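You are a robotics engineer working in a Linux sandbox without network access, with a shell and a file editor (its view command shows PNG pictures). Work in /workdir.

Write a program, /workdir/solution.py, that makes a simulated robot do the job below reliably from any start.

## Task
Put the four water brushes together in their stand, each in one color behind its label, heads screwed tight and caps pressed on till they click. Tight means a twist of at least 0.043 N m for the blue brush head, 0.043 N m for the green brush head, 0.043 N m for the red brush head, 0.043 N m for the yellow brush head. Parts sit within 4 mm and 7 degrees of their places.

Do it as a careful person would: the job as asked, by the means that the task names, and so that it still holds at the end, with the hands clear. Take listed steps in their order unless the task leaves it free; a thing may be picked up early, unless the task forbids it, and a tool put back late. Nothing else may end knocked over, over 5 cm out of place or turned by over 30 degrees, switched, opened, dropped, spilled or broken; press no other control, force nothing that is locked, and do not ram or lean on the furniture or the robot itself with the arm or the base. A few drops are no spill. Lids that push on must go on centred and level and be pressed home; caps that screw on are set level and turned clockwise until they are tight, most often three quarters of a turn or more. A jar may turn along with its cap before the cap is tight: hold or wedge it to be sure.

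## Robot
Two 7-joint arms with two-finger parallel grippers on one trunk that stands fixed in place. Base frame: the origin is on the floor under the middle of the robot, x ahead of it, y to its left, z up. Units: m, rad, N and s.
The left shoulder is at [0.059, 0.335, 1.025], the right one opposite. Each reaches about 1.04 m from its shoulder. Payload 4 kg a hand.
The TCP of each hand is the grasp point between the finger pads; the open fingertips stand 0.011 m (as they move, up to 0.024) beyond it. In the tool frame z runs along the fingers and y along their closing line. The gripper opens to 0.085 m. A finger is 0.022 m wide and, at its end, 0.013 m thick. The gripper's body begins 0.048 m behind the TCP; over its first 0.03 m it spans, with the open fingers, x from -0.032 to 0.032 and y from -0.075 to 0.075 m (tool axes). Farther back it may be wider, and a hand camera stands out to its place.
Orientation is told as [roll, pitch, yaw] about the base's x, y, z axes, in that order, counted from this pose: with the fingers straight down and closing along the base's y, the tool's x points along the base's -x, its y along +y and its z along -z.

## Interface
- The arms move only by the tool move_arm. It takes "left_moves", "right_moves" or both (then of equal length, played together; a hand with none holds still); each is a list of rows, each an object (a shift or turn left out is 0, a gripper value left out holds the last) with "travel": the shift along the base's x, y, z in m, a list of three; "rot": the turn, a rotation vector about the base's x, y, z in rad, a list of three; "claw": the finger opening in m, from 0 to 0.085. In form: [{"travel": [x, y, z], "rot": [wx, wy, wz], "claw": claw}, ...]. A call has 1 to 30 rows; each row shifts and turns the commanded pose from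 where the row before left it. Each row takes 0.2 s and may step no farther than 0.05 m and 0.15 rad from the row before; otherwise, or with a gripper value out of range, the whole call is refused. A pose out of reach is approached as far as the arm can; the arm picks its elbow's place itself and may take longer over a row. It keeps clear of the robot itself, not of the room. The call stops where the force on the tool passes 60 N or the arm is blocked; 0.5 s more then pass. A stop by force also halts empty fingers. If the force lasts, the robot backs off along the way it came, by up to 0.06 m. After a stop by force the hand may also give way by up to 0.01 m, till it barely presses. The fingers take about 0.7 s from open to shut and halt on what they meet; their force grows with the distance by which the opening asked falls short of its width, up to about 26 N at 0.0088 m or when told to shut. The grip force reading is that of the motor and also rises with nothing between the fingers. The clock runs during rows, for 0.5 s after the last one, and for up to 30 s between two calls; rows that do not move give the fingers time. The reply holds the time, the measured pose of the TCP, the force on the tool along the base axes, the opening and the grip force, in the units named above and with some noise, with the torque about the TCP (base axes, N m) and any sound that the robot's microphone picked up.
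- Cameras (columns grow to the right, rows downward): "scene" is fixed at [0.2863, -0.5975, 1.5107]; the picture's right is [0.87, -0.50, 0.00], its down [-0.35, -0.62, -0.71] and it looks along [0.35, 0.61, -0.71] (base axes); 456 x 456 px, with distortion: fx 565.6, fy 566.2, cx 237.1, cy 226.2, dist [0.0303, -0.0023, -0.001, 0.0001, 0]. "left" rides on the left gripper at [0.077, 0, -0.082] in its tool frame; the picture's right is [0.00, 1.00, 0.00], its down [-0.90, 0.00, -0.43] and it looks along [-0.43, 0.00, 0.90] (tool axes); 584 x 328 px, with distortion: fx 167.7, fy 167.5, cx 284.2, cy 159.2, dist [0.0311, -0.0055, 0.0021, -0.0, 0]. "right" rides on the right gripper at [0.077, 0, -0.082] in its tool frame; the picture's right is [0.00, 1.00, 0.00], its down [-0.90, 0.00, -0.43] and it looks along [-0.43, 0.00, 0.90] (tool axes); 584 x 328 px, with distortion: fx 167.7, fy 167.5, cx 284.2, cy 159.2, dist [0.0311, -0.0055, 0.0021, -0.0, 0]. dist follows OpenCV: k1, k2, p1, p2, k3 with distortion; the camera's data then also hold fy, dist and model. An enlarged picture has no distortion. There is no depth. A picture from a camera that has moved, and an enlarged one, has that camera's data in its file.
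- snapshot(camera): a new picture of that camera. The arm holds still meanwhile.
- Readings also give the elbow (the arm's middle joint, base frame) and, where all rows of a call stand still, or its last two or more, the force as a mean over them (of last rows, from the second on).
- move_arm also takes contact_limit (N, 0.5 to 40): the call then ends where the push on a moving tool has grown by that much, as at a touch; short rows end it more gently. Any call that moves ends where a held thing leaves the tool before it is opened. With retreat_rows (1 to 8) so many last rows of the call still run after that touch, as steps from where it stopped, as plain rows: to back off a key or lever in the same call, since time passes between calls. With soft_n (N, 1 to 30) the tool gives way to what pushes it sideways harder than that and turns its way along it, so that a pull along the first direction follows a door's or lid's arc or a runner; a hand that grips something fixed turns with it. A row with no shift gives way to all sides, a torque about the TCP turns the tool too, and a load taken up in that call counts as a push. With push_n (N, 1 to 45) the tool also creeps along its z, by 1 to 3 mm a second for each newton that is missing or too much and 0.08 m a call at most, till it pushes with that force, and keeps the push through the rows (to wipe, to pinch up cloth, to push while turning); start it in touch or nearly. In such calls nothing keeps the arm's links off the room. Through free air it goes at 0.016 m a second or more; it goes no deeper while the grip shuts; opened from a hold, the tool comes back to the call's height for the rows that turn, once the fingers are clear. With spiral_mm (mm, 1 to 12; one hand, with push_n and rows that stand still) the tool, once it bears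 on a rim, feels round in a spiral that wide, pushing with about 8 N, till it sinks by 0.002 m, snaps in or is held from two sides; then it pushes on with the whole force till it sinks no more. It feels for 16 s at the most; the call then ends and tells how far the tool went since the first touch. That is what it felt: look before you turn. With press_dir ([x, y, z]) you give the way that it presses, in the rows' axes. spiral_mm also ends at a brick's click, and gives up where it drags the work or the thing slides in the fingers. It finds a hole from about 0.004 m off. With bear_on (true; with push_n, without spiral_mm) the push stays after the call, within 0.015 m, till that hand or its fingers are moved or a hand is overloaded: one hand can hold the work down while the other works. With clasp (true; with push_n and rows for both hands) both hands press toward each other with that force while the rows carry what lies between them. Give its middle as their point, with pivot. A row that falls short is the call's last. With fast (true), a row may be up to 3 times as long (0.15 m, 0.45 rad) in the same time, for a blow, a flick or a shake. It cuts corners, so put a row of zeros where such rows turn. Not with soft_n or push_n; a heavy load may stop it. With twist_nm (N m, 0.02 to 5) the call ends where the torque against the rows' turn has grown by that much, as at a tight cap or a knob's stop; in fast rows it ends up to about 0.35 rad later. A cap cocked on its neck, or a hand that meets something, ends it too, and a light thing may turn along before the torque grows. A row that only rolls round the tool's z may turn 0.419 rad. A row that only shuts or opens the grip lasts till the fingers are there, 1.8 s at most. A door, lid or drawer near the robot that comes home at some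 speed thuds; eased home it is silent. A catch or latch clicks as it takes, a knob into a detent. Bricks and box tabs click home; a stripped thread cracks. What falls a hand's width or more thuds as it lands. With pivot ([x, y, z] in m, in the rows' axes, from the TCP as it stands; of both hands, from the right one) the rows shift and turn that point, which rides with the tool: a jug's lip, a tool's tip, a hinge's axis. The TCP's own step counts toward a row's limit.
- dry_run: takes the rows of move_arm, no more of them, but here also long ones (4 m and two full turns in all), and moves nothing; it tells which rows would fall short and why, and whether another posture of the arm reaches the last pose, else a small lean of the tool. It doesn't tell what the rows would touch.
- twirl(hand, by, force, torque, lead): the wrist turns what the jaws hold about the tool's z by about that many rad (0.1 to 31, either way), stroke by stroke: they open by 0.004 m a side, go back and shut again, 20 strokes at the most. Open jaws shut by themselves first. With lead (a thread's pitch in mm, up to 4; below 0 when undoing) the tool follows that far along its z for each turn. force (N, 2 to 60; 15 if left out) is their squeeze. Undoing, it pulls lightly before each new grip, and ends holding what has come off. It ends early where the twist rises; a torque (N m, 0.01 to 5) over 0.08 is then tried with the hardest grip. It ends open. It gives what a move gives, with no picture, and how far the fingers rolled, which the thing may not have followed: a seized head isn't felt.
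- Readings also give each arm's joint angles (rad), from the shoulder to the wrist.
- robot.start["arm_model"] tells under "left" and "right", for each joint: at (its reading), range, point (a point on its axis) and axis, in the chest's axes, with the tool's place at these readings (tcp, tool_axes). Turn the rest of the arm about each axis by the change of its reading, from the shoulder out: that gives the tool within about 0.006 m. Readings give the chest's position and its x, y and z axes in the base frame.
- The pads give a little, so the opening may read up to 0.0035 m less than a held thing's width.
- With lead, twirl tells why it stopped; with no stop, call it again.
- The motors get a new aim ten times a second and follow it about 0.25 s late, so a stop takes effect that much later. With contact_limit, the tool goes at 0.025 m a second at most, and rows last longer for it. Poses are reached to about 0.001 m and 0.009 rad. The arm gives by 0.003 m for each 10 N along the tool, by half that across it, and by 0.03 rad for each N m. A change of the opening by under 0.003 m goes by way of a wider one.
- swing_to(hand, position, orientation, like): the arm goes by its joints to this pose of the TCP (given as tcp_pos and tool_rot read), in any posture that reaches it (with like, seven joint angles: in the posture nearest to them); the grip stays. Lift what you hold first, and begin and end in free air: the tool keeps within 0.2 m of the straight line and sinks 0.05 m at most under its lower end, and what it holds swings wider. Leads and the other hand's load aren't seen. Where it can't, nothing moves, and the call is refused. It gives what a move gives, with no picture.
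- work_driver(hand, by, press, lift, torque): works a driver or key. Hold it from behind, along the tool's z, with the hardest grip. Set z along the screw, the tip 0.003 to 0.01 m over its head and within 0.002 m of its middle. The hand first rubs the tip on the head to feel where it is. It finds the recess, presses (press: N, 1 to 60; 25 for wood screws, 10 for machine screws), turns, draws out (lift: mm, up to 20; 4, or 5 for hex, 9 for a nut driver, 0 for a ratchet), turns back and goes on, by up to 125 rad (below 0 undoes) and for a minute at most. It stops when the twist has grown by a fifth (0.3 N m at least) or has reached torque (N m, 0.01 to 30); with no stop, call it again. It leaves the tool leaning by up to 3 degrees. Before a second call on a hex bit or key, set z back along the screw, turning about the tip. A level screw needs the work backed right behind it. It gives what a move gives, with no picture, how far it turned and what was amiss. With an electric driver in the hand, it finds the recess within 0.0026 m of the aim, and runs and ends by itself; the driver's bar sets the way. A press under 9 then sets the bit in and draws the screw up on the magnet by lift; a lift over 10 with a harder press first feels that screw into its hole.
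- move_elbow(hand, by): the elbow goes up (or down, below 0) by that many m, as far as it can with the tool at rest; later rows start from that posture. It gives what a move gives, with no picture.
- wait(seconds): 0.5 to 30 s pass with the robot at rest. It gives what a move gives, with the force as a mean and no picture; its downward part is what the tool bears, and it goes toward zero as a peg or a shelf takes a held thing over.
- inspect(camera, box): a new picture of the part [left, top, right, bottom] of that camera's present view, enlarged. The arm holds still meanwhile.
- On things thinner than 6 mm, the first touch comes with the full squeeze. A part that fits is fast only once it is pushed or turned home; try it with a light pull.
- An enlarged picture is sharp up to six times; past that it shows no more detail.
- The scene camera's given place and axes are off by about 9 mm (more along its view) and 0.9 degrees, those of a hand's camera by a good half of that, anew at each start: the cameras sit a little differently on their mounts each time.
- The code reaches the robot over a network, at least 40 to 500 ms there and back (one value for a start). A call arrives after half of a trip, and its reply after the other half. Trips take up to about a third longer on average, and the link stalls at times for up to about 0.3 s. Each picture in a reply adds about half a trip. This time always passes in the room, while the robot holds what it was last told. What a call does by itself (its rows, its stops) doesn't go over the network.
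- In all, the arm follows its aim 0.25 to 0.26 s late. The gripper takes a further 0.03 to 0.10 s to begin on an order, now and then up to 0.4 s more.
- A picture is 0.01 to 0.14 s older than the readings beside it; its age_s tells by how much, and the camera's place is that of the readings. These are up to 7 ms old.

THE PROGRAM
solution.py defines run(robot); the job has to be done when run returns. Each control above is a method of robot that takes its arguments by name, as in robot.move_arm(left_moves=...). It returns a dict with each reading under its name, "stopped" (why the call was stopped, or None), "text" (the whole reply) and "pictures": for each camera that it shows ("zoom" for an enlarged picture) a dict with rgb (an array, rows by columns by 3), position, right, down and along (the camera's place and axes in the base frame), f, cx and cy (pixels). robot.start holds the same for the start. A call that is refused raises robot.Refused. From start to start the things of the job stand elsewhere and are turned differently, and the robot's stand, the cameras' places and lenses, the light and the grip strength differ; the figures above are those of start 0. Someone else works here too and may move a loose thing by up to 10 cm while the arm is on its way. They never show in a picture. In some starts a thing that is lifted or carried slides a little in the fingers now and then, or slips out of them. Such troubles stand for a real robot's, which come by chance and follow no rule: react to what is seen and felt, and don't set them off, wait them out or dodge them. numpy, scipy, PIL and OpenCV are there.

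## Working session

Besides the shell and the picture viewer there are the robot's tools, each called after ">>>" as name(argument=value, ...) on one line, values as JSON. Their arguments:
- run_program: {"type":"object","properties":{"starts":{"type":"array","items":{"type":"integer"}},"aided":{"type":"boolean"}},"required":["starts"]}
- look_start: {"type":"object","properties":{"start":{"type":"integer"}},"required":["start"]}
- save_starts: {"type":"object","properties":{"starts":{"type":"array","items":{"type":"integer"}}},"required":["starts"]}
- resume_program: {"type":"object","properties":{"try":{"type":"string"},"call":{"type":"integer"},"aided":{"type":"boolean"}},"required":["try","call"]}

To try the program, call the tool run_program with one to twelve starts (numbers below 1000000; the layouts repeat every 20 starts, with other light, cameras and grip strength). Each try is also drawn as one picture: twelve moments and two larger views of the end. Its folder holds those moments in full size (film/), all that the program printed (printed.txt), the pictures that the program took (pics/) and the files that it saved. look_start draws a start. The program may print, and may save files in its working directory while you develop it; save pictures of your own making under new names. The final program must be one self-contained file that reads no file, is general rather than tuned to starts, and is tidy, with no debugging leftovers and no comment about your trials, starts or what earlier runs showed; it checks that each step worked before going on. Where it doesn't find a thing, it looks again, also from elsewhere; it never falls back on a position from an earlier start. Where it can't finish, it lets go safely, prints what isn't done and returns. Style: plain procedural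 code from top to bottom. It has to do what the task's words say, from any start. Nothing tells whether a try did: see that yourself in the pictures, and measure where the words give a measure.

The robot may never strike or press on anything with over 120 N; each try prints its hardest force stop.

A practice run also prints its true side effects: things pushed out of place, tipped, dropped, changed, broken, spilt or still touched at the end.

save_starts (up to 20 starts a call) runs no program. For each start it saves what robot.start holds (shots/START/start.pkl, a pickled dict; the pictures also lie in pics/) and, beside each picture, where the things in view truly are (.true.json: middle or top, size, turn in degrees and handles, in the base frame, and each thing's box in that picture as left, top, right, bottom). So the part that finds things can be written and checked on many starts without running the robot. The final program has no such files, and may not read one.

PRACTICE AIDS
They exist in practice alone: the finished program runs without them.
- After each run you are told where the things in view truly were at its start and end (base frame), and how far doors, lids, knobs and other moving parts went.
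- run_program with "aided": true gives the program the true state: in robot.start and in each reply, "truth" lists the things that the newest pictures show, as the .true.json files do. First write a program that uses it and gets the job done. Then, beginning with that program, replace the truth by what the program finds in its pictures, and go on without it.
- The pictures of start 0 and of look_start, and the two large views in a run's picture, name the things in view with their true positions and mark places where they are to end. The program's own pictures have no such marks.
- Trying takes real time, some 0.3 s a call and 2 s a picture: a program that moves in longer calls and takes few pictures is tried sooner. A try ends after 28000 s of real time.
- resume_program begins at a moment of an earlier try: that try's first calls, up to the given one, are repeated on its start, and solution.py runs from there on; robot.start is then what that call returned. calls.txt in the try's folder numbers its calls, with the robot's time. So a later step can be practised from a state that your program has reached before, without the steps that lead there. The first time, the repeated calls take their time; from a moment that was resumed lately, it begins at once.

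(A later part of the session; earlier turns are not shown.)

>>> run_program(starts=[2,3,6,8,9,10,12,13,14,15,16,11], aided=true)

```text
start 2: the program ran to its end; ended at 1417 s after 755 calls; force stops 0; side effects: none; picture: runs/018_start2/film.png
truly, at the start (base frame, m): water brush stand middle [0.556, 0.04, 0.781], turned -93.0 degrees; blue brush barrel middle [0.604, 0.302, 0.782], turned 1.0 degrees; green brush barrel middle [0.496, 0.3, 0.782], turned 1.0 degrees; red brush barrel middle [0.656, 0.413, 0.782], turned 1.0 degrees; yellow brush barrel middle [0.548, 0.411, 0.782], turned 1.0 degrees; blue brush head middle [0.529, -0.23, 0.792], turned -90.0 degrees; blue brush cap middle [0.603, -0.352, 0.789], turned 134.0 degrees; green brush head middle [0.528, -0.35, 0.793], turned -90.0 degrees; green brush cap middle [0.602, -0.245, 0.789], turned 155.0 degrees; red brush head middle [0.529, -0.17, 0.795], turned -90.0 degrees; red brush cap middle [0.618, -0.29, 0.789], turned -90.0 degrees; yellow brush head middle [0.517, -0.307, 0.794], turned -78.0 degrees; yellow brush cap middle [0.619, -0.17, 0.789], turned -90.0 degrees; brush head board middle [0.579, -0.26, 0.771], turned -90.0 degrees; brush barrel board middle [0.576, 0.35, 0.768], turned -89.0 degrees; watercolour set lid middle [0.834, -0.325, 0.779], turned to -0.0 degrees (shut 0.0, open 184.0)
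truly, at the end (base frame, m): water brush stand middle [0.556, 0.04, 0.781], turned -93.0 degrees; blue brush barrel middle [0.569, 0.13, 0.817], turned 87.0 degrees; green brush barrel middle [0.566, 0.07, 0.817], turned 82.0 degrees; red brush barrel middle [0.562, 0.01, 0.817], turned 83.0 degrees; yellow brush barrel middle [0.559, -0.05, 0.817], turned 82.0 degrees; blue brush head middle [0.569, 0.13, 0.878], turned -4.0 degrees; blue brush cap middle [0.569, 0.13, 0.898], turned -173.0 degrees; green brush head middle [0.566, 0.07, 0.88], turned 102.0 degrees; green brush cap middle [0.566, 0.07, 0.897], turned -17.0 degrees; red brush head middle [0.562, 0.01, 0.881], turned 44.0 degrees; red brush cap middle [0.562, 0.01, 0.897], turned -161.0 degrees; yellow brush head middle [0.559, -0.05, 0.881], turned -5.0 degrees; yellow brush cap middle [0.559, -0.05, 0.897], turned 68.0 degrees; brush barrel board middle [0.576, 0.35, 0.768], turned -89.0 degrees; brush head board middle [0.578, -0.26, 0.771], turned -90.0 degrees; empty half pan middle [0.795, -0.435, 0.767], turned -108.0 degrees
truly, parts that move: watercolour set lid turns from 0 (shut) to 184 (open) degrees: -0 at the start, -0 to -0 on the way, -0 at the end
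[ 242.2] green barrel: it does not look home
[ 448.0] blue head: the left hand finds no way out
[1417.4] All four brushes are together.

start 3: the program ran to its end; ended at 1491 s after 740 calls; force stops 0; side effects: none; picture: runs/018_start3/film.png
truly, at the start (base frame, m): water brush stand middle [0.555, 0.009, 0.781], turned -83.0 degrees; blue brush barrel middle [0.555, 0.251, 0.782], turned 0.0 degrees; green brush barrel middle [0.447, 0.251, 0.782], turned 0.0 degrees; red brush barrel middle [0.609, 0.361, 0.782], turned 0.0 degrees; yellow brush barrel middle [0.501, 0.361, 0.782], turned 0.0 degrees; blue brush head middle [0.478, -0.256, 0.792], turned -96.0 degrees; blue brush cap middle [0.556, -0.385, 0.789], turned -96.0 degrees; green brush head middle [0.466, -0.376, 0.793], turned -96.0 degrees; green brush cap middle [0.568, -0.265, 0.789], turned -96.0 degrees; red brush head middle [0.484, -0.197, 0.795], turned -96.0 degrees; red brush cap middle [0.562, -0.325, 0.789], turned -96.0 degrees; yellow brush head middle [0.472, -0.316, 0.794], turned -96.0 degrees; yellow brush cap middle [0.574, -0.205, 0.789], turned -96.0 degrees; brush head board middle [0.525, -0.291, 0.771], turned -96.0 degrees; brush barrel board middle [0.528, 0.3, 0.768], turned -90.0 degrees; water brush leaflet middle [0.772, 0.0, 0.895], turned -90.0 degrees
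truly, at the end (base frame, m): water brush stand middle [0.555, 0.009, 0.781], turned -83.0 degrees; blue brush barrel middle [0.552, 0.1, 0.817], turned 92.0 degrees; green brush barrel middle [0.559, 0.04, 0.817], turned 93.0 degrees; red brush barrel middle [0.567, -0.019, 0.817], turned 92.0 degrees; yellow brush barrel middle [0.575, -0.079, 0.817], turned 93.0 degrees; blue brush head middle [0.552, 0.1, 0.878], turned 77.0 degrees; blue brush cap middle [0.552, 0.1, 0.897], turned -149.0 degrees; green brush head middle [0.559, 0.04, 0.88], turned -3.0 degrees; green brush cap middle [0.559, 0.04, 0.897], turned -38.0 degrees; red brush head middle [0.567, -0.019, 0.881], turned 56.0 degrees; red brush cap middle [0.567, -0.019, 0.897], turned -158.0 degrees; yellow brush head middle [0.575, -0.079, 0.881], turned 137.0 degrees; yellow brush cap middle [0.575, -0.079, 0.897], turned 73.0 degrees; brush barrel board middle [0.528, 0.3, 0.768], turned -90.0 degrees; brush head board middle [0.524, -0.291, 0.771], turned -96.0 degrees; empty half pan middle [0.745, -0.485, 0.767], turned -108.0 degrees
truly, parts that move: watercolour set lid turns from 0 (shut) to 184 (open) degrees: -0 at the start, -0 to -0 on the way, -0 at the end
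[ 251.4] green barrel: it does not look home
[ 389.3] red barrel: it does not look home
[1490.5] All four brushes are together.

start 6: the program ran to its end; ended at 1396 s after 712 calls; force stops 0; side effects: none; picture: runs/018_start6/film.png
truly, at the start (base frame, m): water brush stand middle [0.581, -0.06, 0.781], turned -91.0 degrees; blue brush barrel middle [0.545, 0.192, 0.782], turned -3.0 degrees; green brush barrel middle [0.437, 0.197, 0.782], turned -3.0 degrees; red brush barrel middle [0.604, 0.299, 0.782], turned -3.0 degrees; yellow brush barrel middle [0.496, 0.304, 0.782], turned -3.0 degrees; blue brush head middle [0.477, -0.324, 0.792], turned -87.0 degrees; blue brush cap middle [0.582, -0.429, 0.789], turned -65.0 degrees; green brush head middle [0.483, -0.444, 0.793], turned -87.0 degrees; green brush cap middle [0.567, -0.319, 0.789], turned -87.0 degrees; red brush head middle [0.48, -0.28, 0.795], turned 86.0 degrees; red brush cap middle [0.57, -0.379, 0.789], turned -87.0 degrees; yellow brush head middle [0.48, -0.384, 0.794], turned -87.0 degrees; yellow brush cap middle [0.564, -0.259, 0.789], turned -87.0 degrees; brush head board middle [0.529, -0.351, 0.771], turned -87.0 degrees; brush barrel board middle [0.52, 0.242, 0.768], turned -93.0 degrees; water brush leaflet middle [0.772, -0.05, 0.895], turned -90.0 degrees
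truly, at the end (base frame, m): water brush stand middle [0.582, -0.06, 0.781], turned -91.0 degrees; blue brush barrel middle [0.591, 0.031, 0.817], turned 85.0 degrees; green brush barrel middle [0.59, -0.03, 0.817], turned 84.0 degrees; red brush barrel middle [0.589, -0.09, 0.817], turned 89.0 degrees; yellow brush barrel middle [0.588, -0.15, 0.817], turned 84.0 degrees; blue brush head middle [0.591, 0.031, 0.878], turned 99.0 degrees; blue brush cap middle [0.591, 0.031, 0.897], turned 113.0 degrees; green brush head middle [0.59, -0.03, 0.88], turned -64.0 degrees; green brush cap middle [0.59, -0.03, 0.897], turned -148.0 degrees; red brush head middle [0.589, -0.09, 0.881], turned -104.0 degrees; red brush cap middle [0.579, -0.331, 0.775], turned -11.0 degrees; yellow brush head middle [0.588, -0.15, 0.881], turned 157.0 degrees; yellow brush cap middle [0.564, -0.259, 0.789], turned -87.0 degrees; brush head board middle [0.529, -0.351, 0.771], turned -87.0 degrees; watercolour set lid middle [0.784, -0.425, 0.779], turned to -0.0 degrees (shut 0.0, open 184.0); pocket watercolour set middle [0.785, -0.425, 0.768], turned -86.0 degrees
truly, parts that move: watercolour set lid turns from 0 (shut) to 184 (open) degrees: -0 at the start, -0 to -0 on the way, -0 at the end
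[ 230.7] green barrel: it does not look home
[1237.0] red cap: it left the fingers
[1278.2] red cap: the fingers did not get hold of it
[1315.5] red cap: the fingers did not get hold of it
[1343.8] red cap: the left hand finds no way to it
[1395.7] red cap: the fingers did not get hold of it
[1395.7] ABORT too many setbacks

start 8: the program ran to its end; ended at 1800 s after 827 calls; force stops 0; side effects: none; picture: runs/018_start8/film.png
truly, at the start (base frame, m): water brush stand middle [0.674, 0.001, 0.781], turned -92.0 degrees; blue brush barrel middle [0.706, 0.264, 0.782], turned -2.0 degrees; green brush barrel middle [0.598, 0.268, 0.782], turned -2.0 degrees; red brush barrel middle [0.763, 0.373, 0.782], turned -2.0 degrees; yellow brush barrel middle [0.655, 0.376, 0.782], turned -2.0 degrees; blue brush head middle [0.628, -0.27, 0.792], turned -90.0 degrees; blue brush cap middle [0.718, -0.39, 0.789], turned -90.0 degrees; green brush head middle [0.628, -0.39, 0.793], turned -90.0 degrees; green brush cap middle [0.718, -0.27, 0.789], turned -90.0 degrees; red brush head middle [0.628, -0.21, 0.795], turned -90.0 degrees; red brush cap middle [0.718, -0.33, 0.789], turned -90.0 degrees; yellow brush head middle [0.628, -0.33, 0.794], turned -90.0 degrees; yellow brush cap middle [0.718, -0.21, 0.789], turned -90.0 degrees; brush head board middle [0.678, -0.3, 0.771], turned -90.0 degrees; brush barrel board middle [0.68, 0.314, 0.768], turned -92.0 degrees
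truly, at the end (base frame, m): water brush stand middle [0.674, 0.002, 0.781], turned -92.0 degrees; blue brush barrel middle [0.685, 0.092, 0.817], turned 84.0 degrees; green brush barrel middle [0.683, 0.031, 0.817], turned 83.0 degrees; red brush barrel middle [0.681, -0.028, 0.817], turned 86.0 degrees; yellow brush barrel middle [0.679, -0.089, 0.817], turned 83.0 degrees; blue brush head middle [0.685, 0.092, 0.878], turned -147.0 degrees; blue brush cap middle [0.685, 0.092, 0.897], turned 58.0 degrees; green brush head middle [0.683, 0.031, 0.88], turned -115.0 degrees; green brush cap middle [0.683, 0.031, 0.897], turned 19.0 degrees; red brush head middle [0.681, -0.028, 0.881], turned -4.0 degrees; red brush cap middle [0.681, -0.028, 0.897], turned -121.0 degrees; yellow brush head middle [0.679, -0.089, 0.881], turned 143.0 degrees; yellow brush cap middle [0.679, -0.089, 0.897], turned -173.0 degrees; brush barrel board middle [0.68, 0.314, 0.768], turned -92.0 degrees; brush head board middle [0.678, -0.3, 0.771], turned -90.0 degrees
truly, parts that move: watercolour set lid turns from 0 (shut) to 184 (open) degrees: -0 at the start, -0 to -0 on the way, -0 at the end
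[ 319.0] red barrel: the fingers did not get hold of it
[ 389.8] red barrel: it does not go home
[1800.2] All four brushes are together.

start 9: the program ran to its end; ended at 1430 s after 659 calls; force stops 0; side effects: none; picture: runs/018_start9/film.png
truly, at the start (base frame, m): water brush stand middle [0.534, 0.044, 0.781], turned -76.0 degrees; blue brush barrel middle [0.54, 0.297, 0.782], turned -5.0 degrees; green brush barrel middle [0.433, 0.306, 0.782], turned -5.0 degrees; red brush barrel middle [0.604, 0.401, 0.782], turned -5.0 degrees; yellow brush barrel middle [0.497, 0.411, 0.782], turned -5.0 degrees; blue brush head middle [0.478, -0.22, 0.792], turned -90.0 degrees; blue brush cap middle [0.568, -0.34, 0.789], turned -90.0 degrees; green brush head middle [0.478, -0.34, 0.793], turned -90.0 degrees; green brush cap middle [0.568, -0.22, 0.789], turned -90.0 degrees; red brush head middle [0.461, -0.173, 0.795], turned 56.0 degrees; red brush cap middle [0.568, -0.28, 0.789], turned -90.0 degrees; yellow brush head middle [0.478, -0.28, 0.794], turned -90.0 degrees; yellow brush cap middle [0.572, -0.174, 0.789], turned 6.0 degrees; brush head board middle [0.528, -0.25, 0.771], turned -90.0 degrees; brush barrel board middle [0.518, 0.348, 0.768], turned -95.0 degrees; watercolour set lid middle [0.784, -0.325, 0.779], turned to -0.0 degrees (shut 0.0, open 184.0)
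truly, at the end (base frame, m): water brush stand middle [0.534, 0.044, 0.781], turned -76.0 degrees; blue brush barrel middle [0.52, 0.133, 0.817], turned 99.0 degrees; green brush barrel middle [0.535, 0.075, 0.817], turned 99.0 degrees; red brush barrel middle [0.549, 0.017, 0.817], turned 98.0 degrees; yellow brush barrel middle [0.564, -0.042, 0.817], turned 100.0 degrees; blue brush head middle [0.52, 0.133, 0.878], turned 89.0 degrees; blue brush cap middle [0.52, 0.133, 0.897], turned -136.0 degrees; green brush head middle [0.535, 0.075, 0.88], turned 110.0 degrees; green brush cap middle [0.535, 0.075, 0.897], turned -127.0 degrees; red brush head middle [0.549, 0.017, 0.881], turned -165.0 degrees; red brush cap middle [0.549, 0.017, 0.897], turned -45.0 degrees; yellow brush head middle [0.564, -0.042, 0.881], turned 150.0 degrees; yellow brush cap middle [0.564, -0.042, 0.897], turned -40.0 degrees; brush barrel board middle [0.518, 0.348, 0.768], turned -95.0 degrees; brush head board middle [0.528, -0.25, 0.771], turned -90.0 degrees; empty half pan middle [0.745, -0.435, 0.767], turned -108.0 degrees
truly, parts that move: watercolour set lid turns from 0 (shut) to 184 (open) degrees: -0 at the start, -0 to -0 on the way, -0 at the end
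[1429.6] All four brushes are together.

start 10: the program ran to its end; ended at 1530 s after 750 calls; force stops 0; side effects: none; picture: runs/018_start10/film.png
truly, at the start (base frame, m): water brush stand middle [0.594, -0.013, 0.781], turned -88.0 degrees; blue brush barrel middle [0.603, 0.246, 0.782], turned 3.0 degrees; green brush barrel middle [0.495, 0.24, 0.782], turned 3.0 degrees; red brush barrel middle [0.651, 0.359, 0.782], turned 3.0 degrees; yellow brush barrel middle [0.544, 0.353, 0.782], turned 3.0 degrees; blue brush head middle [0.528, -0.27, 0.792], turned -90.0 degrees; blue brush cap middle [0.633, -0.381, 0.789], turned -96.0 degrees; green brush head middle [0.528, -0.39, 0.793], turned -90.0 degrees; green brush cap middle [0.618, -0.27, 0.789], turned -90.0 degrees; red brush head middle [0.528, -0.21, 0.795], turned -90.0 degrees; red brush cap middle [0.617, -0.344, 0.789], turned -130.0 degrees; yellow brush head middle [0.528, -0.33, 0.794], turned -90.0 degrees; yellow brush cap middle [0.618, -0.21, 0.789], turned -90.0 degrees; brush barrel board middle [0.574, 0.293, 0.768], turned -87.0 degrees; brush head board middle [0.578, -0.3, 0.771], turned -90.0 degrees; water brush leaflet middle [0.822, 0.0, 0.895], turned -90.0 degrees
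truly, at the end (base frame, m): water brush stand middle [0.594, -0.013, 0.781], turned -88.0 degrees; blue brush barrel middle [0.599, 0.077, 0.817], turned 92.0 degrees; green brush barrel middle [0.601, 0.018, 0.817], turned 86.0 degrees; red brush barrel middle [0.603, -0.042, 0.817], turned 86.0 degrees; yellow brush barrel middle [0.605, -0.102, 0.817], turned 87.0 degrees; blue brush head middle [0.599, 0.077, 0.878], turned 82.0 degrees; blue brush cap middle [0.599, 0.077, 0.897], turned 2.0 degrees; green brush head middle [0.601, 0.018, 0.88], turned 116.0 degrees; green brush cap middle [0.601, 0.018, 0.897], turned -167.0 degrees; red brush head middle [0.603, -0.042, 0.881], turned 56.0 degrees; red brush cap middle [0.603, -0.042, 0.897], turned 132.0 degrees; yellow brush head middle [0.605, -0.102, 0.881], turned 147.0 degrees; yellow brush cap middle [0.605, -0.102, 0.897], turned 72.0 degrees; brush head board middle [0.578, -0.301, 0.771], turned -90.0 degrees; brush barrel board middle [0.574, 0.293, 0.768], turned -87.0 degrees; empty half pan middle [0.795, -0.485, 0.767], turned -108.0 degrees
truly, parts that move: watercolour set lid turns from 0 (shut) to 184 (open) degrees: -0 at the start, -0 to -0 on the way, -0 at the end
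[ 248.8] green barrel: it does not look home
[1231.5] blue cap: it does not go home
[1530.3] All four brushes are together.

start 12: the program ran to its end; ended at 602 s after 302 calls; force stops 0; side effects: none; picture: runs/018_start12/film.png
truly, at the start (base frame, m): water brush stand middle [0.56, -0.045, 0.781], turned -98.0 degrees; blue brush barrel middle [0.6, 0.214, 0.782], turned -3.0 degrees; green brush barrel middle [0.492, 0.22, 0.782], turned -3.0 degrees; red brush barrel middle [0.66, 0.321, 0.782], turned -3.0 degrees; yellow brush barrel middle [0.552, 0.327, 0.782], turned -3.0 degrees; blue brush head middle [0.538, -0.32, 0.792], turned 148.0 degrees; blue brush cap middle [0.613, -0.434, 0.789], turned -89.0 degrees; green brush head middle [0.523, -0.436, 0.793], turned -89.0 degrees; green brush cap middle [0.611, -0.314, 0.789], turned -89.0 degrees; red brush head middle [0.519, -0.256, 0.795], turned -89.0 degrees; red brush cap middle [0.612, -0.374, 0.789], turned -89.0 degrees; yellow brush head middle [0.522, -0.376, 0.794], turned -89.0 degrees; yellow brush cap middle [0.626, -0.247, 0.789], turned -143.0 degrees; brush head board middle [0.571, -0.345, 0.771], turned -89.0 degrees; brush barrel board middle [0.576, 0.264, 0.768], turned -93.0 degrees; water brush leaflet middle [0.822, -0.05, 0.895], turned -90.0 degrees
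truly, at the end (base frame, m): water brush stand middle [0.56, -0.045, 0.781], turned -98.0 degrees; blue brush barrel middle [0.581, 0.043, 0.817], turned 82.0 degrees; green brush barrel middle [0.572, -0.017, 0.817], turned 82.0 degrees; red brush barrel middle [0.564, -0.076, 0.817], turned 82.0 degrees; yellow brush barrel middle [0.556, -0.136, 0.817], turned 82.0 degrees; blue brush head middle [0.538, -0.32, 0.792], turned 148.0 degrees; blue brush cap middle [0.613, -0.434, 0.789], turned -89.0 degrees; green brush head middle [0.523, -0.436, 0.793], turned -89.0 degrees; green brush cap middle [0.611, -0.314, 0.789], turned -89.0 degrees; red brush head middle [0.519, -0.256, 0.795], turned -89.0 degrees; red brush cap middle [0.612, -0.374, 0.789], turned -89.0 degrees; yellow brush head middle [0.522, -0.376, 0.794], turned -89.0 degrees; yellow brush cap middle [0.626, -0.247, 0.789], turned -143.0 degrees; brush head board middle [0.571, -0.345, 0.771], turned -89.0 degrees; watercolour set lid middle [0.834, -0.425, 0.779], turned to -0.0 degrees (shut 0.0, open 184.0); pocket watercolour set middle [0.835, -0.425, 0.768], turned -86.0 degrees
truly, parts that move: watercolour set lid turns from 0 (shut) to 184 (open) degrees: -0 at the start, -0 to -0 on the way, -0 at the end
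[ 183.7] blue barrel: it does not look home
[ 393.2] red barrel: it does not look home
[ 553.5] blue head: the left hand finds no way out
[ 559.6] blue head: the left hand finds no way out
[ 566.3] blue head: the left hand finds no way out
[ 595.5] blue head: the left hand finds no way to it
[ 601.6] blue head: the left hand finds no way out
[ 601.6] ABORT too many setbacks

start 13: the program ran to its end; ended at 779 s after 352 calls; force stops 0; side effects: none; picture: runs/018_start13/film.png
truly, at the start (base frame, m): water brush stand middle [0.567, 0.002, 0.781], turned -89.0 degrees; blue brush barrel middle [0.563, 0.271, 0.782], turned 1.0 degrees; green brush barrel middle [0.455, 0.268, 0.782], turned 1.0 degrees; red brush barrel middle [0.615, 0.382, 0.782], turned 1.0 degrees; yellow brush barrel middle [0.507, 0.38, 0.782], turned 1.0 degrees; blue brush head middle [0.463, -0.31, 0.792], turned 101.0 degrees; blue brush cap middle [0.565, -0.42, 0.789], turned -92.0 degrees; green brush head middle [0.475, -0.417, 0.793], turned -92.0 degrees; green brush cap middle [0.568, -0.3, 0.789], turned -92.0 degrees; red brush head middle [0.48, -0.237, 0.795], turned -92.0 degrees; red brush cap middle [0.563, -0.344, 0.789], turned 11.0 degrees; yellow brush head middle [0.477, -0.357, 0.794], turned -92.0 degrees; yellow brush cap middle [0.57, -0.24, 0.789], turned -92.0 degrees; brush head board middle [0.527, -0.329, 0.771], turned -92.0 degrees; watercolour set lid middle [0.784, -0.375, 0.779], turned to -0.0 degrees (shut 0.0, open 184.0); pocket watercolour set middle [0.785, -0.375, 0.768], turned -86.0 degrees
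truly, at the end (base frame, m): water brush stand middle [0.567, 0.002, 0.781], turned -89.0 degrees; blue brush barrel middle [0.574, 0.092, 0.817], turned 91.0 degrees; green brush barrel middle [0.574, 0.032, 0.817], turned 91.0 degrees; red brush barrel middle [0.575, -0.029, 0.817], turned 91.0 degrees; yellow brush barrel middle [0.575, -0.089, 0.817], turned 91.0 degrees; blue brush head middle [0.595, 0.169, 0.768], turned -83.0 degrees; blue brush cap middle [0.565, -0.42, 0.789], turned -92.0 degrees; green brush head middle [0.475, -0.417, 0.793], turned -92.0 degrees; green brush cap middle [0.568, -0.3, 0.789], turned -92.0 degrees; red brush head middle [0.48, -0.237, 0.795], turned -92.0 degrees; red brush cap middle [0.563, -0.344, 0.789], turned 11.0 degrees; yellow brush head middle [0.477, -0.357, 0.794], turned -92.0 degrees; yellow brush cap middle [0.57, -0.24, 0.789], turned -92.0 degrees; brush barrel board middle [0.535, 0.319, 0.768], turned -89.0 degrees; brush head board middle [0.527, -0.329, 0.771], turned -92.0 degrees; water brush leaflet middle [0.772, 0.0, 0.895], turned -90.0 degrees
truly, parts that move: watercolour set lid turns from 0 (shut) to 184 (open) degrees: -0 at the start, -0 to -0 on the way, -0 at the end
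[ 524.1] blue head: it did not go into its place
[ 570.2] blue head: it is not to be made out between the fingers
[ 622.1] blue head: it did not go into its place
[ 712.1] blue head: it left the fingers
[ 778.8] blue head: the fingers did not get hold of it
[ 778.8] ABORT too many setbacks

start 14: the program ran to its end; ended at 634 s after 288 calls; force stops 0; side effects: none; picture: runs/018_start14/film.png
truly, at the start (base frame, m): water brush stand middle [0.564, 0.009, 0.781], turned -91.0 degrees; blue brush barrel middle [0.609, 0.272, 0.782], turned -1.0 degrees; green brush barrel middle [0.501, 0.273, 0.782], turned -1.0 degrees; red brush barrel middle [0.664, 0.382, 0.782], turned -1.0 degrees; yellow brush barrel middle [0.556, 0.383, 0.782], turned -1.0 degrees; blue brush head middle [0.53, -0.259, 0.792], turned -91.0 degrees; blue brush cap middle [0.617, -0.381, 0.789], turned -91.0 degrees; green brush head middle [0.527, -0.379, 0.793], turned -91.0 degrees; green brush cap middle [0.62, -0.261, 0.789], turned -91.0 degrees; red brush head middle [0.531, -0.199, 0.795], turned -91.0 degrees; red brush cap middle [0.619, -0.321, 0.789], turned -91.0 degrees; yellow brush head middle [0.516, -0.3, 0.794], turned 84.0 degrees; yellow brush cap middle [0.621, -0.201, 0.789], turned -91.0 degrees; brush barrel board middle [0.582, 0.322, 0.768], turned -91.0 degrees; brush head board middle [0.579, -0.29, 0.771], turned -91.0 degrees
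truly, at the end (base frame, m): water brush stand middle [0.564, 0.009, 0.781], turned -91.0 degrees; blue brush barrel middle [0.574, 0.099, 0.817], turned 89.0 degrees; green brush barrel middle [0.573, 0.038, 0.817], turned 88.0 degrees; red brush barrel middle [0.572, -0.022, 0.817], turned 89.0 degrees; yellow brush barrel middle [0.847, 0.415, 0.768], turned -170.0 degrees; blue brush head middle [0.53, -0.259, 0.792], turned -91.0 degrees; blue brush cap middle [0.617, -0.381, 0.789], turned -91.0 degrees; green brush head middle [0.527, -0.379, 0.793], turned -91.0 degrees; green brush cap middle [0.62, -0.261, 0.789], turned -91.0 degrees; red brush head middle [0.531, -0.199, 0.795], turned -91.0 degrees; red brush cap middle [0.619, -0.321, 0.789], turned -91.0 degrees; yellow brush head middle [0.516, -0.3, 0.794], turned 84.0 degrees; yellow brush cap middle [0.621, -0.201, 0.789], turned -91.0 degrees; flower palette middle [0.966, 0.417, 0.77], turned -90.0 degrees; medium round brush middle [0.84, 0.565, 0.765], turned 2.0 degrees; large round brush middle [0.852, 0.61, 0.766], turned -3.0 degrees
truly, parts that move: watercolour set lid turns from 0 (shut) to 184 (open) degrees: -0 at the start, -0 to -0 on the way, -0 at the end
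[ 397.4] yellow barrel: it left the fingers
[ 485.4] yellow barrel: the left hand finds no grip on it
[ 530.0] yellow barrel: the left hand finds no grip on it
[ 586.0] yellow barrel: the right hand finds no grip on it
[ 633.2] yellow barrel: the left hand finds no grip on it
[ 633.2] ABORT too many setbacks

start 15: the program ran to its end; ended at 1522 s after 833 calls; force stops 0; side effects: none; picture: runs/018_start15/film.png
truly, at the start (base frame, m): water brush stand middle [0.659, -0.004, 0.781], turned -90.0 degrees; blue brush barrel middle [0.651, 0.266, 0.782], turned -4.0 degrees; green brush barrel middle [0.544, 0.274, 0.782], turned -4.0 degrees; red brush barrel middle [0.713, 0.372, 0.782], turned -4.0 degrees; yellow brush barrel middle [0.606, 0.38, 0.782], turned -4.0 degrees; blue brush head middle [0.573, -0.284, 0.792], turned -135.0 degrees; blue brush cap middle [0.663, -0.385, 0.789], turned -89.0 degrees; green brush head middle [0.583, -0.37, 0.793], turned -35.0 degrees; green brush cap middle [0.661, -0.265, 0.789], turned -89.0 degrees; red brush head middle [0.57, -0.207, 0.795], turned -89.0 degrees; red brush cap middle [0.662, -0.325, 0.789], turned -89.0 degrees; yellow brush head middle [0.572, -0.327, 0.794], turned -89.0 degrees; yellow brush cap middle [0.66, -0.205, 0.789], turned -89.0 degrees; brush head board middle [0.622, -0.296, 0.771], turned -89.0 degrees; brush barrel board middle [0.628, 0.317, 0.768], turned -94.0 degrees
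truly, at the end (base frame, m): water brush stand middle [0.659, -0.004, 0.781], turned -90.0 degrees; blue brush barrel middle [0.668, 0.086, 0.817], turned 85.0 degrees; green brush barrel middle [0.667, 0.026, 0.817], turned 84.0 degrees; red brush barrel middle [0.667, -0.034, 0.817], turned 85.0 degrees; yellow brush barrel middle [0.666, -0.094, 0.817], turned 90.0 degrees; blue brush head middle [0.668, 0.086, 0.878], turned -139.0 degrees; blue brush cap middle [0.668, 0.086, 0.897], turned -40.0 degrees; green brush head middle [0.667, 0.026, 0.88], turned -69.0 degrees; green brush cap middle [0.667, 0.026, 0.897], turned -39.0 degrees; red brush head middle [0.667, -0.034, 0.881], turned 15.0 degrees; red brush cap middle [0.667, -0.034, 0.897], turned -29.0 degrees; yellow brush head middle [0.666, -0.094, 0.881], turned 150.0 degrees; yellow brush cap middle [0.666, -0.094, 0.897], turned 82.0 degrees; brush barrel board middle [0.628, 0.317, 0.768], turned -94.0 degrees; brush head board middle [0.622, -0.296, 0.771], turned -89.0 degrees
truly, parts that move: watercolour set lid turns from 0 (shut) to 184 (open) degrees: -0 at the start, -0 to -0 on the way, -0 at the end
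[ 224.7] green barrel: it does not look home
[ 276.7] green barrel: it does not go home
[ 304.2] green barrel: it does not look home
[1521.8] All four brushes are together.

start 16: the program ran to its end; ended at 469 s after 219 calls; force stops 0; side effects: none; picture: runs/018_start16/film.png
truly, at the start (base frame, m): water brush stand middle [0.612, -0.057, 0.781], turned -87.0 degrees; blue brush barrel middle [0.599, 0.211, 0.782], turned 0.0 degrees; green brush barrel middle [0.491, 0.211, 0.782], turned 0.0 degrees; red brush barrel middle [0.653, 0.321, 0.782], turned 0.0 degrees; yellow brush barrel middle [0.545, 0.321, 0.782], turned 0.0 degrees; blue brush head middle [0.528, -0.309, 0.792], turned -33.0 degrees; blue brush cap middle [0.618, -0.44, 0.789], turned -90.0 degrees; green brush head middle [0.528, -0.44, 0.793], turned -90.0 degrees; green brush cap middle [0.634, -0.303, 0.789], turned 56.0 degrees; red brush head middle [0.528, -0.26, 0.795], turned -90.0 degrees; red brush cap middle [0.628, -0.386, 0.789], turned -117.0 degrees; yellow brush head middle [0.528, -0.38, 0.794], turned -90.0 degrees; yellow brush cap middle [0.618, -0.26, 0.789], turned -90.0 degrees; brush head board middle [0.578, -0.35, 0.771], turned -90.0 degrees; brush barrel board middle [0.572, 0.26, 0.768], turned -90.0 degrees; water brush leaflet middle [0.822, -0.05, 0.895], turned -90.0 degrees
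truly, at the end (base frame, m): water brush stand middle [0.612, -0.057, 0.781], turned -87.0 degrees; blue brush barrel middle [0.616, 0.032, 0.817], turned 97.0 degrees; green brush barrel middle [0.618, -0.027, 0.817], turned 93.0 degrees; red brush barrel middle [0.621, -0.088, 0.817], turned -87.0 degrees; yellow brush barrel middle [0.624, -0.147, 0.817], turned 93.0 degrees; blue brush head middle [0.528, -0.309, 0.792], turned -33.0 degrees; blue brush cap middle [0.618, -0.44, 0.789], turned -90.0 degrees; green brush head middle [0.528, -0.44, 0.793], turned -90.0 degrees; green brush cap middle [0.634, -0.303, 0.789], turned 56.0 degrees; red brush head middle [0.528, -0.26, 0.795], turned -90.0 degrees; red brush cap middle [0.628, -0.386, 0.789], turned -117.0 degrees; yellow brush head middle [0.528, -0.38, 0.794], turned -90.0 degrees; yellow brush cap middle [0.618, -0.26, 0.789], turned -90.0 degrees; brush head board middle [0.578, -0.35, 0.771], turned -90.0 degrees; water brush leaflet middle [0.822, -0.05, 0.895], turned -90.0 degrees; watercolour set lid middle [0.834, -0.425, 0.779], turned to -0.0 degrees (shut 0.0, open 184.0)
truly, parts that move: watercolour set lid turns from 0 (shut) to 184 (open) degrees: -0 at the start, -0 to -0 on the way, -0 at the end
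[ 416.2] blue head: the left hand finds no way out
[ 423.2] blue head: the left hand finds no way out
[ 429.5] blue head: the left hand finds no way out
[ 461.6] blue head: the left hand finds no way to it
[ 468.0] blue head: the left hand finds no way out
[ 468.0] ABORT too many setbacks

start 11: the program ran to its end; ended at 1635 s after 892 calls; force stops 0; side effects: none; picture: runs/018_start11/film.png
truly, at the start (base frame, m): water brush stand middle [0.683, -0.002, 0.781], turned -103.0 degrees; blue brush barrel middle [0.688, 0.257, 0.782], turned 0.0 degrees; green brush barrel middle [0.58, 0.257, 0.782], turned 0.0 degrees; red brush barrel middle [0.741, 0.368, 0.782], turned 0.0 degrees; yellow brush barrel middle [0.633, 0.367, 0.782], turned 0.0 degrees; blue brush head middle [0.628, -0.27, 0.792], turned -90.0 degrees; blue brush cap middle [0.718, -0.39, 0.789], turned -90.0 degrees; green brush head middle [0.628, -0.39, 0.793], turned -90.0 degrees; green brush cap middle [0.677, -0.251, 0.775], turned 65.0 degrees; red brush head middle [0.61, -0.212, 0.795], turned -21.0 degrees; red brush cap middle [0.718, -0.33, 0.789], turned -90.0 degrees; yellow brush head middle [0.628, -0.33, 0.794], turned -90.0 degrees; yellow brush cap middle [0.715, -0.229, 0.789], turned -73.0 degrees; brush barrel board middle [0.661, 0.306, 0.768], turned -90.0 degrees; brush head board middle [0.678, -0.3, 0.771], turned -90.0 degrees
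truly, at the end (base frame, m): water brush stand middle [0.683, -0.002, 0.781], turned -104.0 degrees; blue brush barrel middle [0.712, 0.084, 0.817], turned 71.0 degrees; green brush barrel middle [0.698, 0.026, 0.817], turned 72.0 degrees; red brush barrel middle [0.684, -0.033, 0.817], turned 70.0 degrees; yellow brush barrel middle [0.669, -0.091, 0.817], turned 75.0 degrees; blue brush head middle [0.712, 0.084, 0.878], turned -150.0 degrees; blue brush cap middle [0.712, 0.084, 0.897], turned -14.0 degrees; green brush head middle [0.698, 0.026, 0.88], turned -125.0 degrees; green brush cap middle [0.698, 0.026, 0.897], turned -29.0 degrees; red brush head middle [0.684, -0.033, 0.881], turned -80.0 degrees; red brush cap middle [0.684, -0.033, 0.897], turned -18.0 degrees; yellow brush head middle [0.669, -0.091, 0.881], turned 103.0 degrees; yellow brush cap middle [0.669, -0.091, 0.897], turned 90.0 degrees; brush barrel board middle [0.661, 0.306, 0.768], turned -90.0 degrees; brush head board middle [0.678, -0.3, 0.771], turned -90.0 degrees
truly, parts that move: watercolour set lid turns from 0 (shut) to 184 (open) degrees: -0 at the start, -0 to -0 on the way, -0 at the end
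[ 125.3] blue barrel: it left the fingers
[ 345.4] red barrel: it does not look home
[ 473.3] yellow barrel: the stand has shifted
[1532.7] yellow cap: the head is not to be made out
[1635.4] All four brushes are together.
```

```bash
cd /workdir; ls; wc -l src/*.py; cat build.sh lg.sh tl.sh mk.sh
```

```text
__pycache__
build.sh
cal.py
cal2.py
e.py
ed.py
lg.sh
mk.sh
mock.py
mont.py
off.py
pics
plan_test.py
runs
shots
solution.py
src
src_014
src_015
start0
surv_test.py
tl.sh
v
watch_test.py
xlib.py
  157 src/a_base.py
  265 src/b_motion.py
  354 src/c_vision.py
  571 src/d_task.py
   83 src/dev.py
   27 src/z_collect.py
   54 src/z_swing.py
   18 src/z_test.py
 1529 total
#!/bin/bash
# usage: build.sh tail.py... ; builds solution.py from the sources
cd /workdir/src; cat a_base.py b_motion.py c_vision.py "$@" > ../solution.py; python -m py_compile ../solution.py
#!/bin/bash
# lg.sh run [pattern] : the notes of a run's log
grep -v "move_arm\|swing_to \[\| wait \|inspect" runs/$1/log.txt | cut -c1-${W:-200}
#!/bin/bash
# tl.sh run t0 t1
awk -v a=$2 -v b=$3 '{t=$0; if (t ~ /^\[/) {sub(/^\[ */,"",t); T=t+0}; if (T>=a && T<=b) print}' runs/$1/log.txt | sed "s/move_arm //; s/'//g; s/  */ /g" | cut -c1-${W:-230}
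#!/bin/bash
# mk.sh "starts" [options] : mock runs, two at a time
cd /workdir; export OMP_NUM_THREADS=1 OPENBLAS_NUM_THREADS=1
S="$1"; shift
echo $S | tr ' ' '\n' | xargs -P 2 -I{} sh -c "python mock.py {} $* > v/m{}.txt 2>&1"
for s in $S; do tail -n ${N:-12} v/m$s.txt | cut -c1-200; done
```

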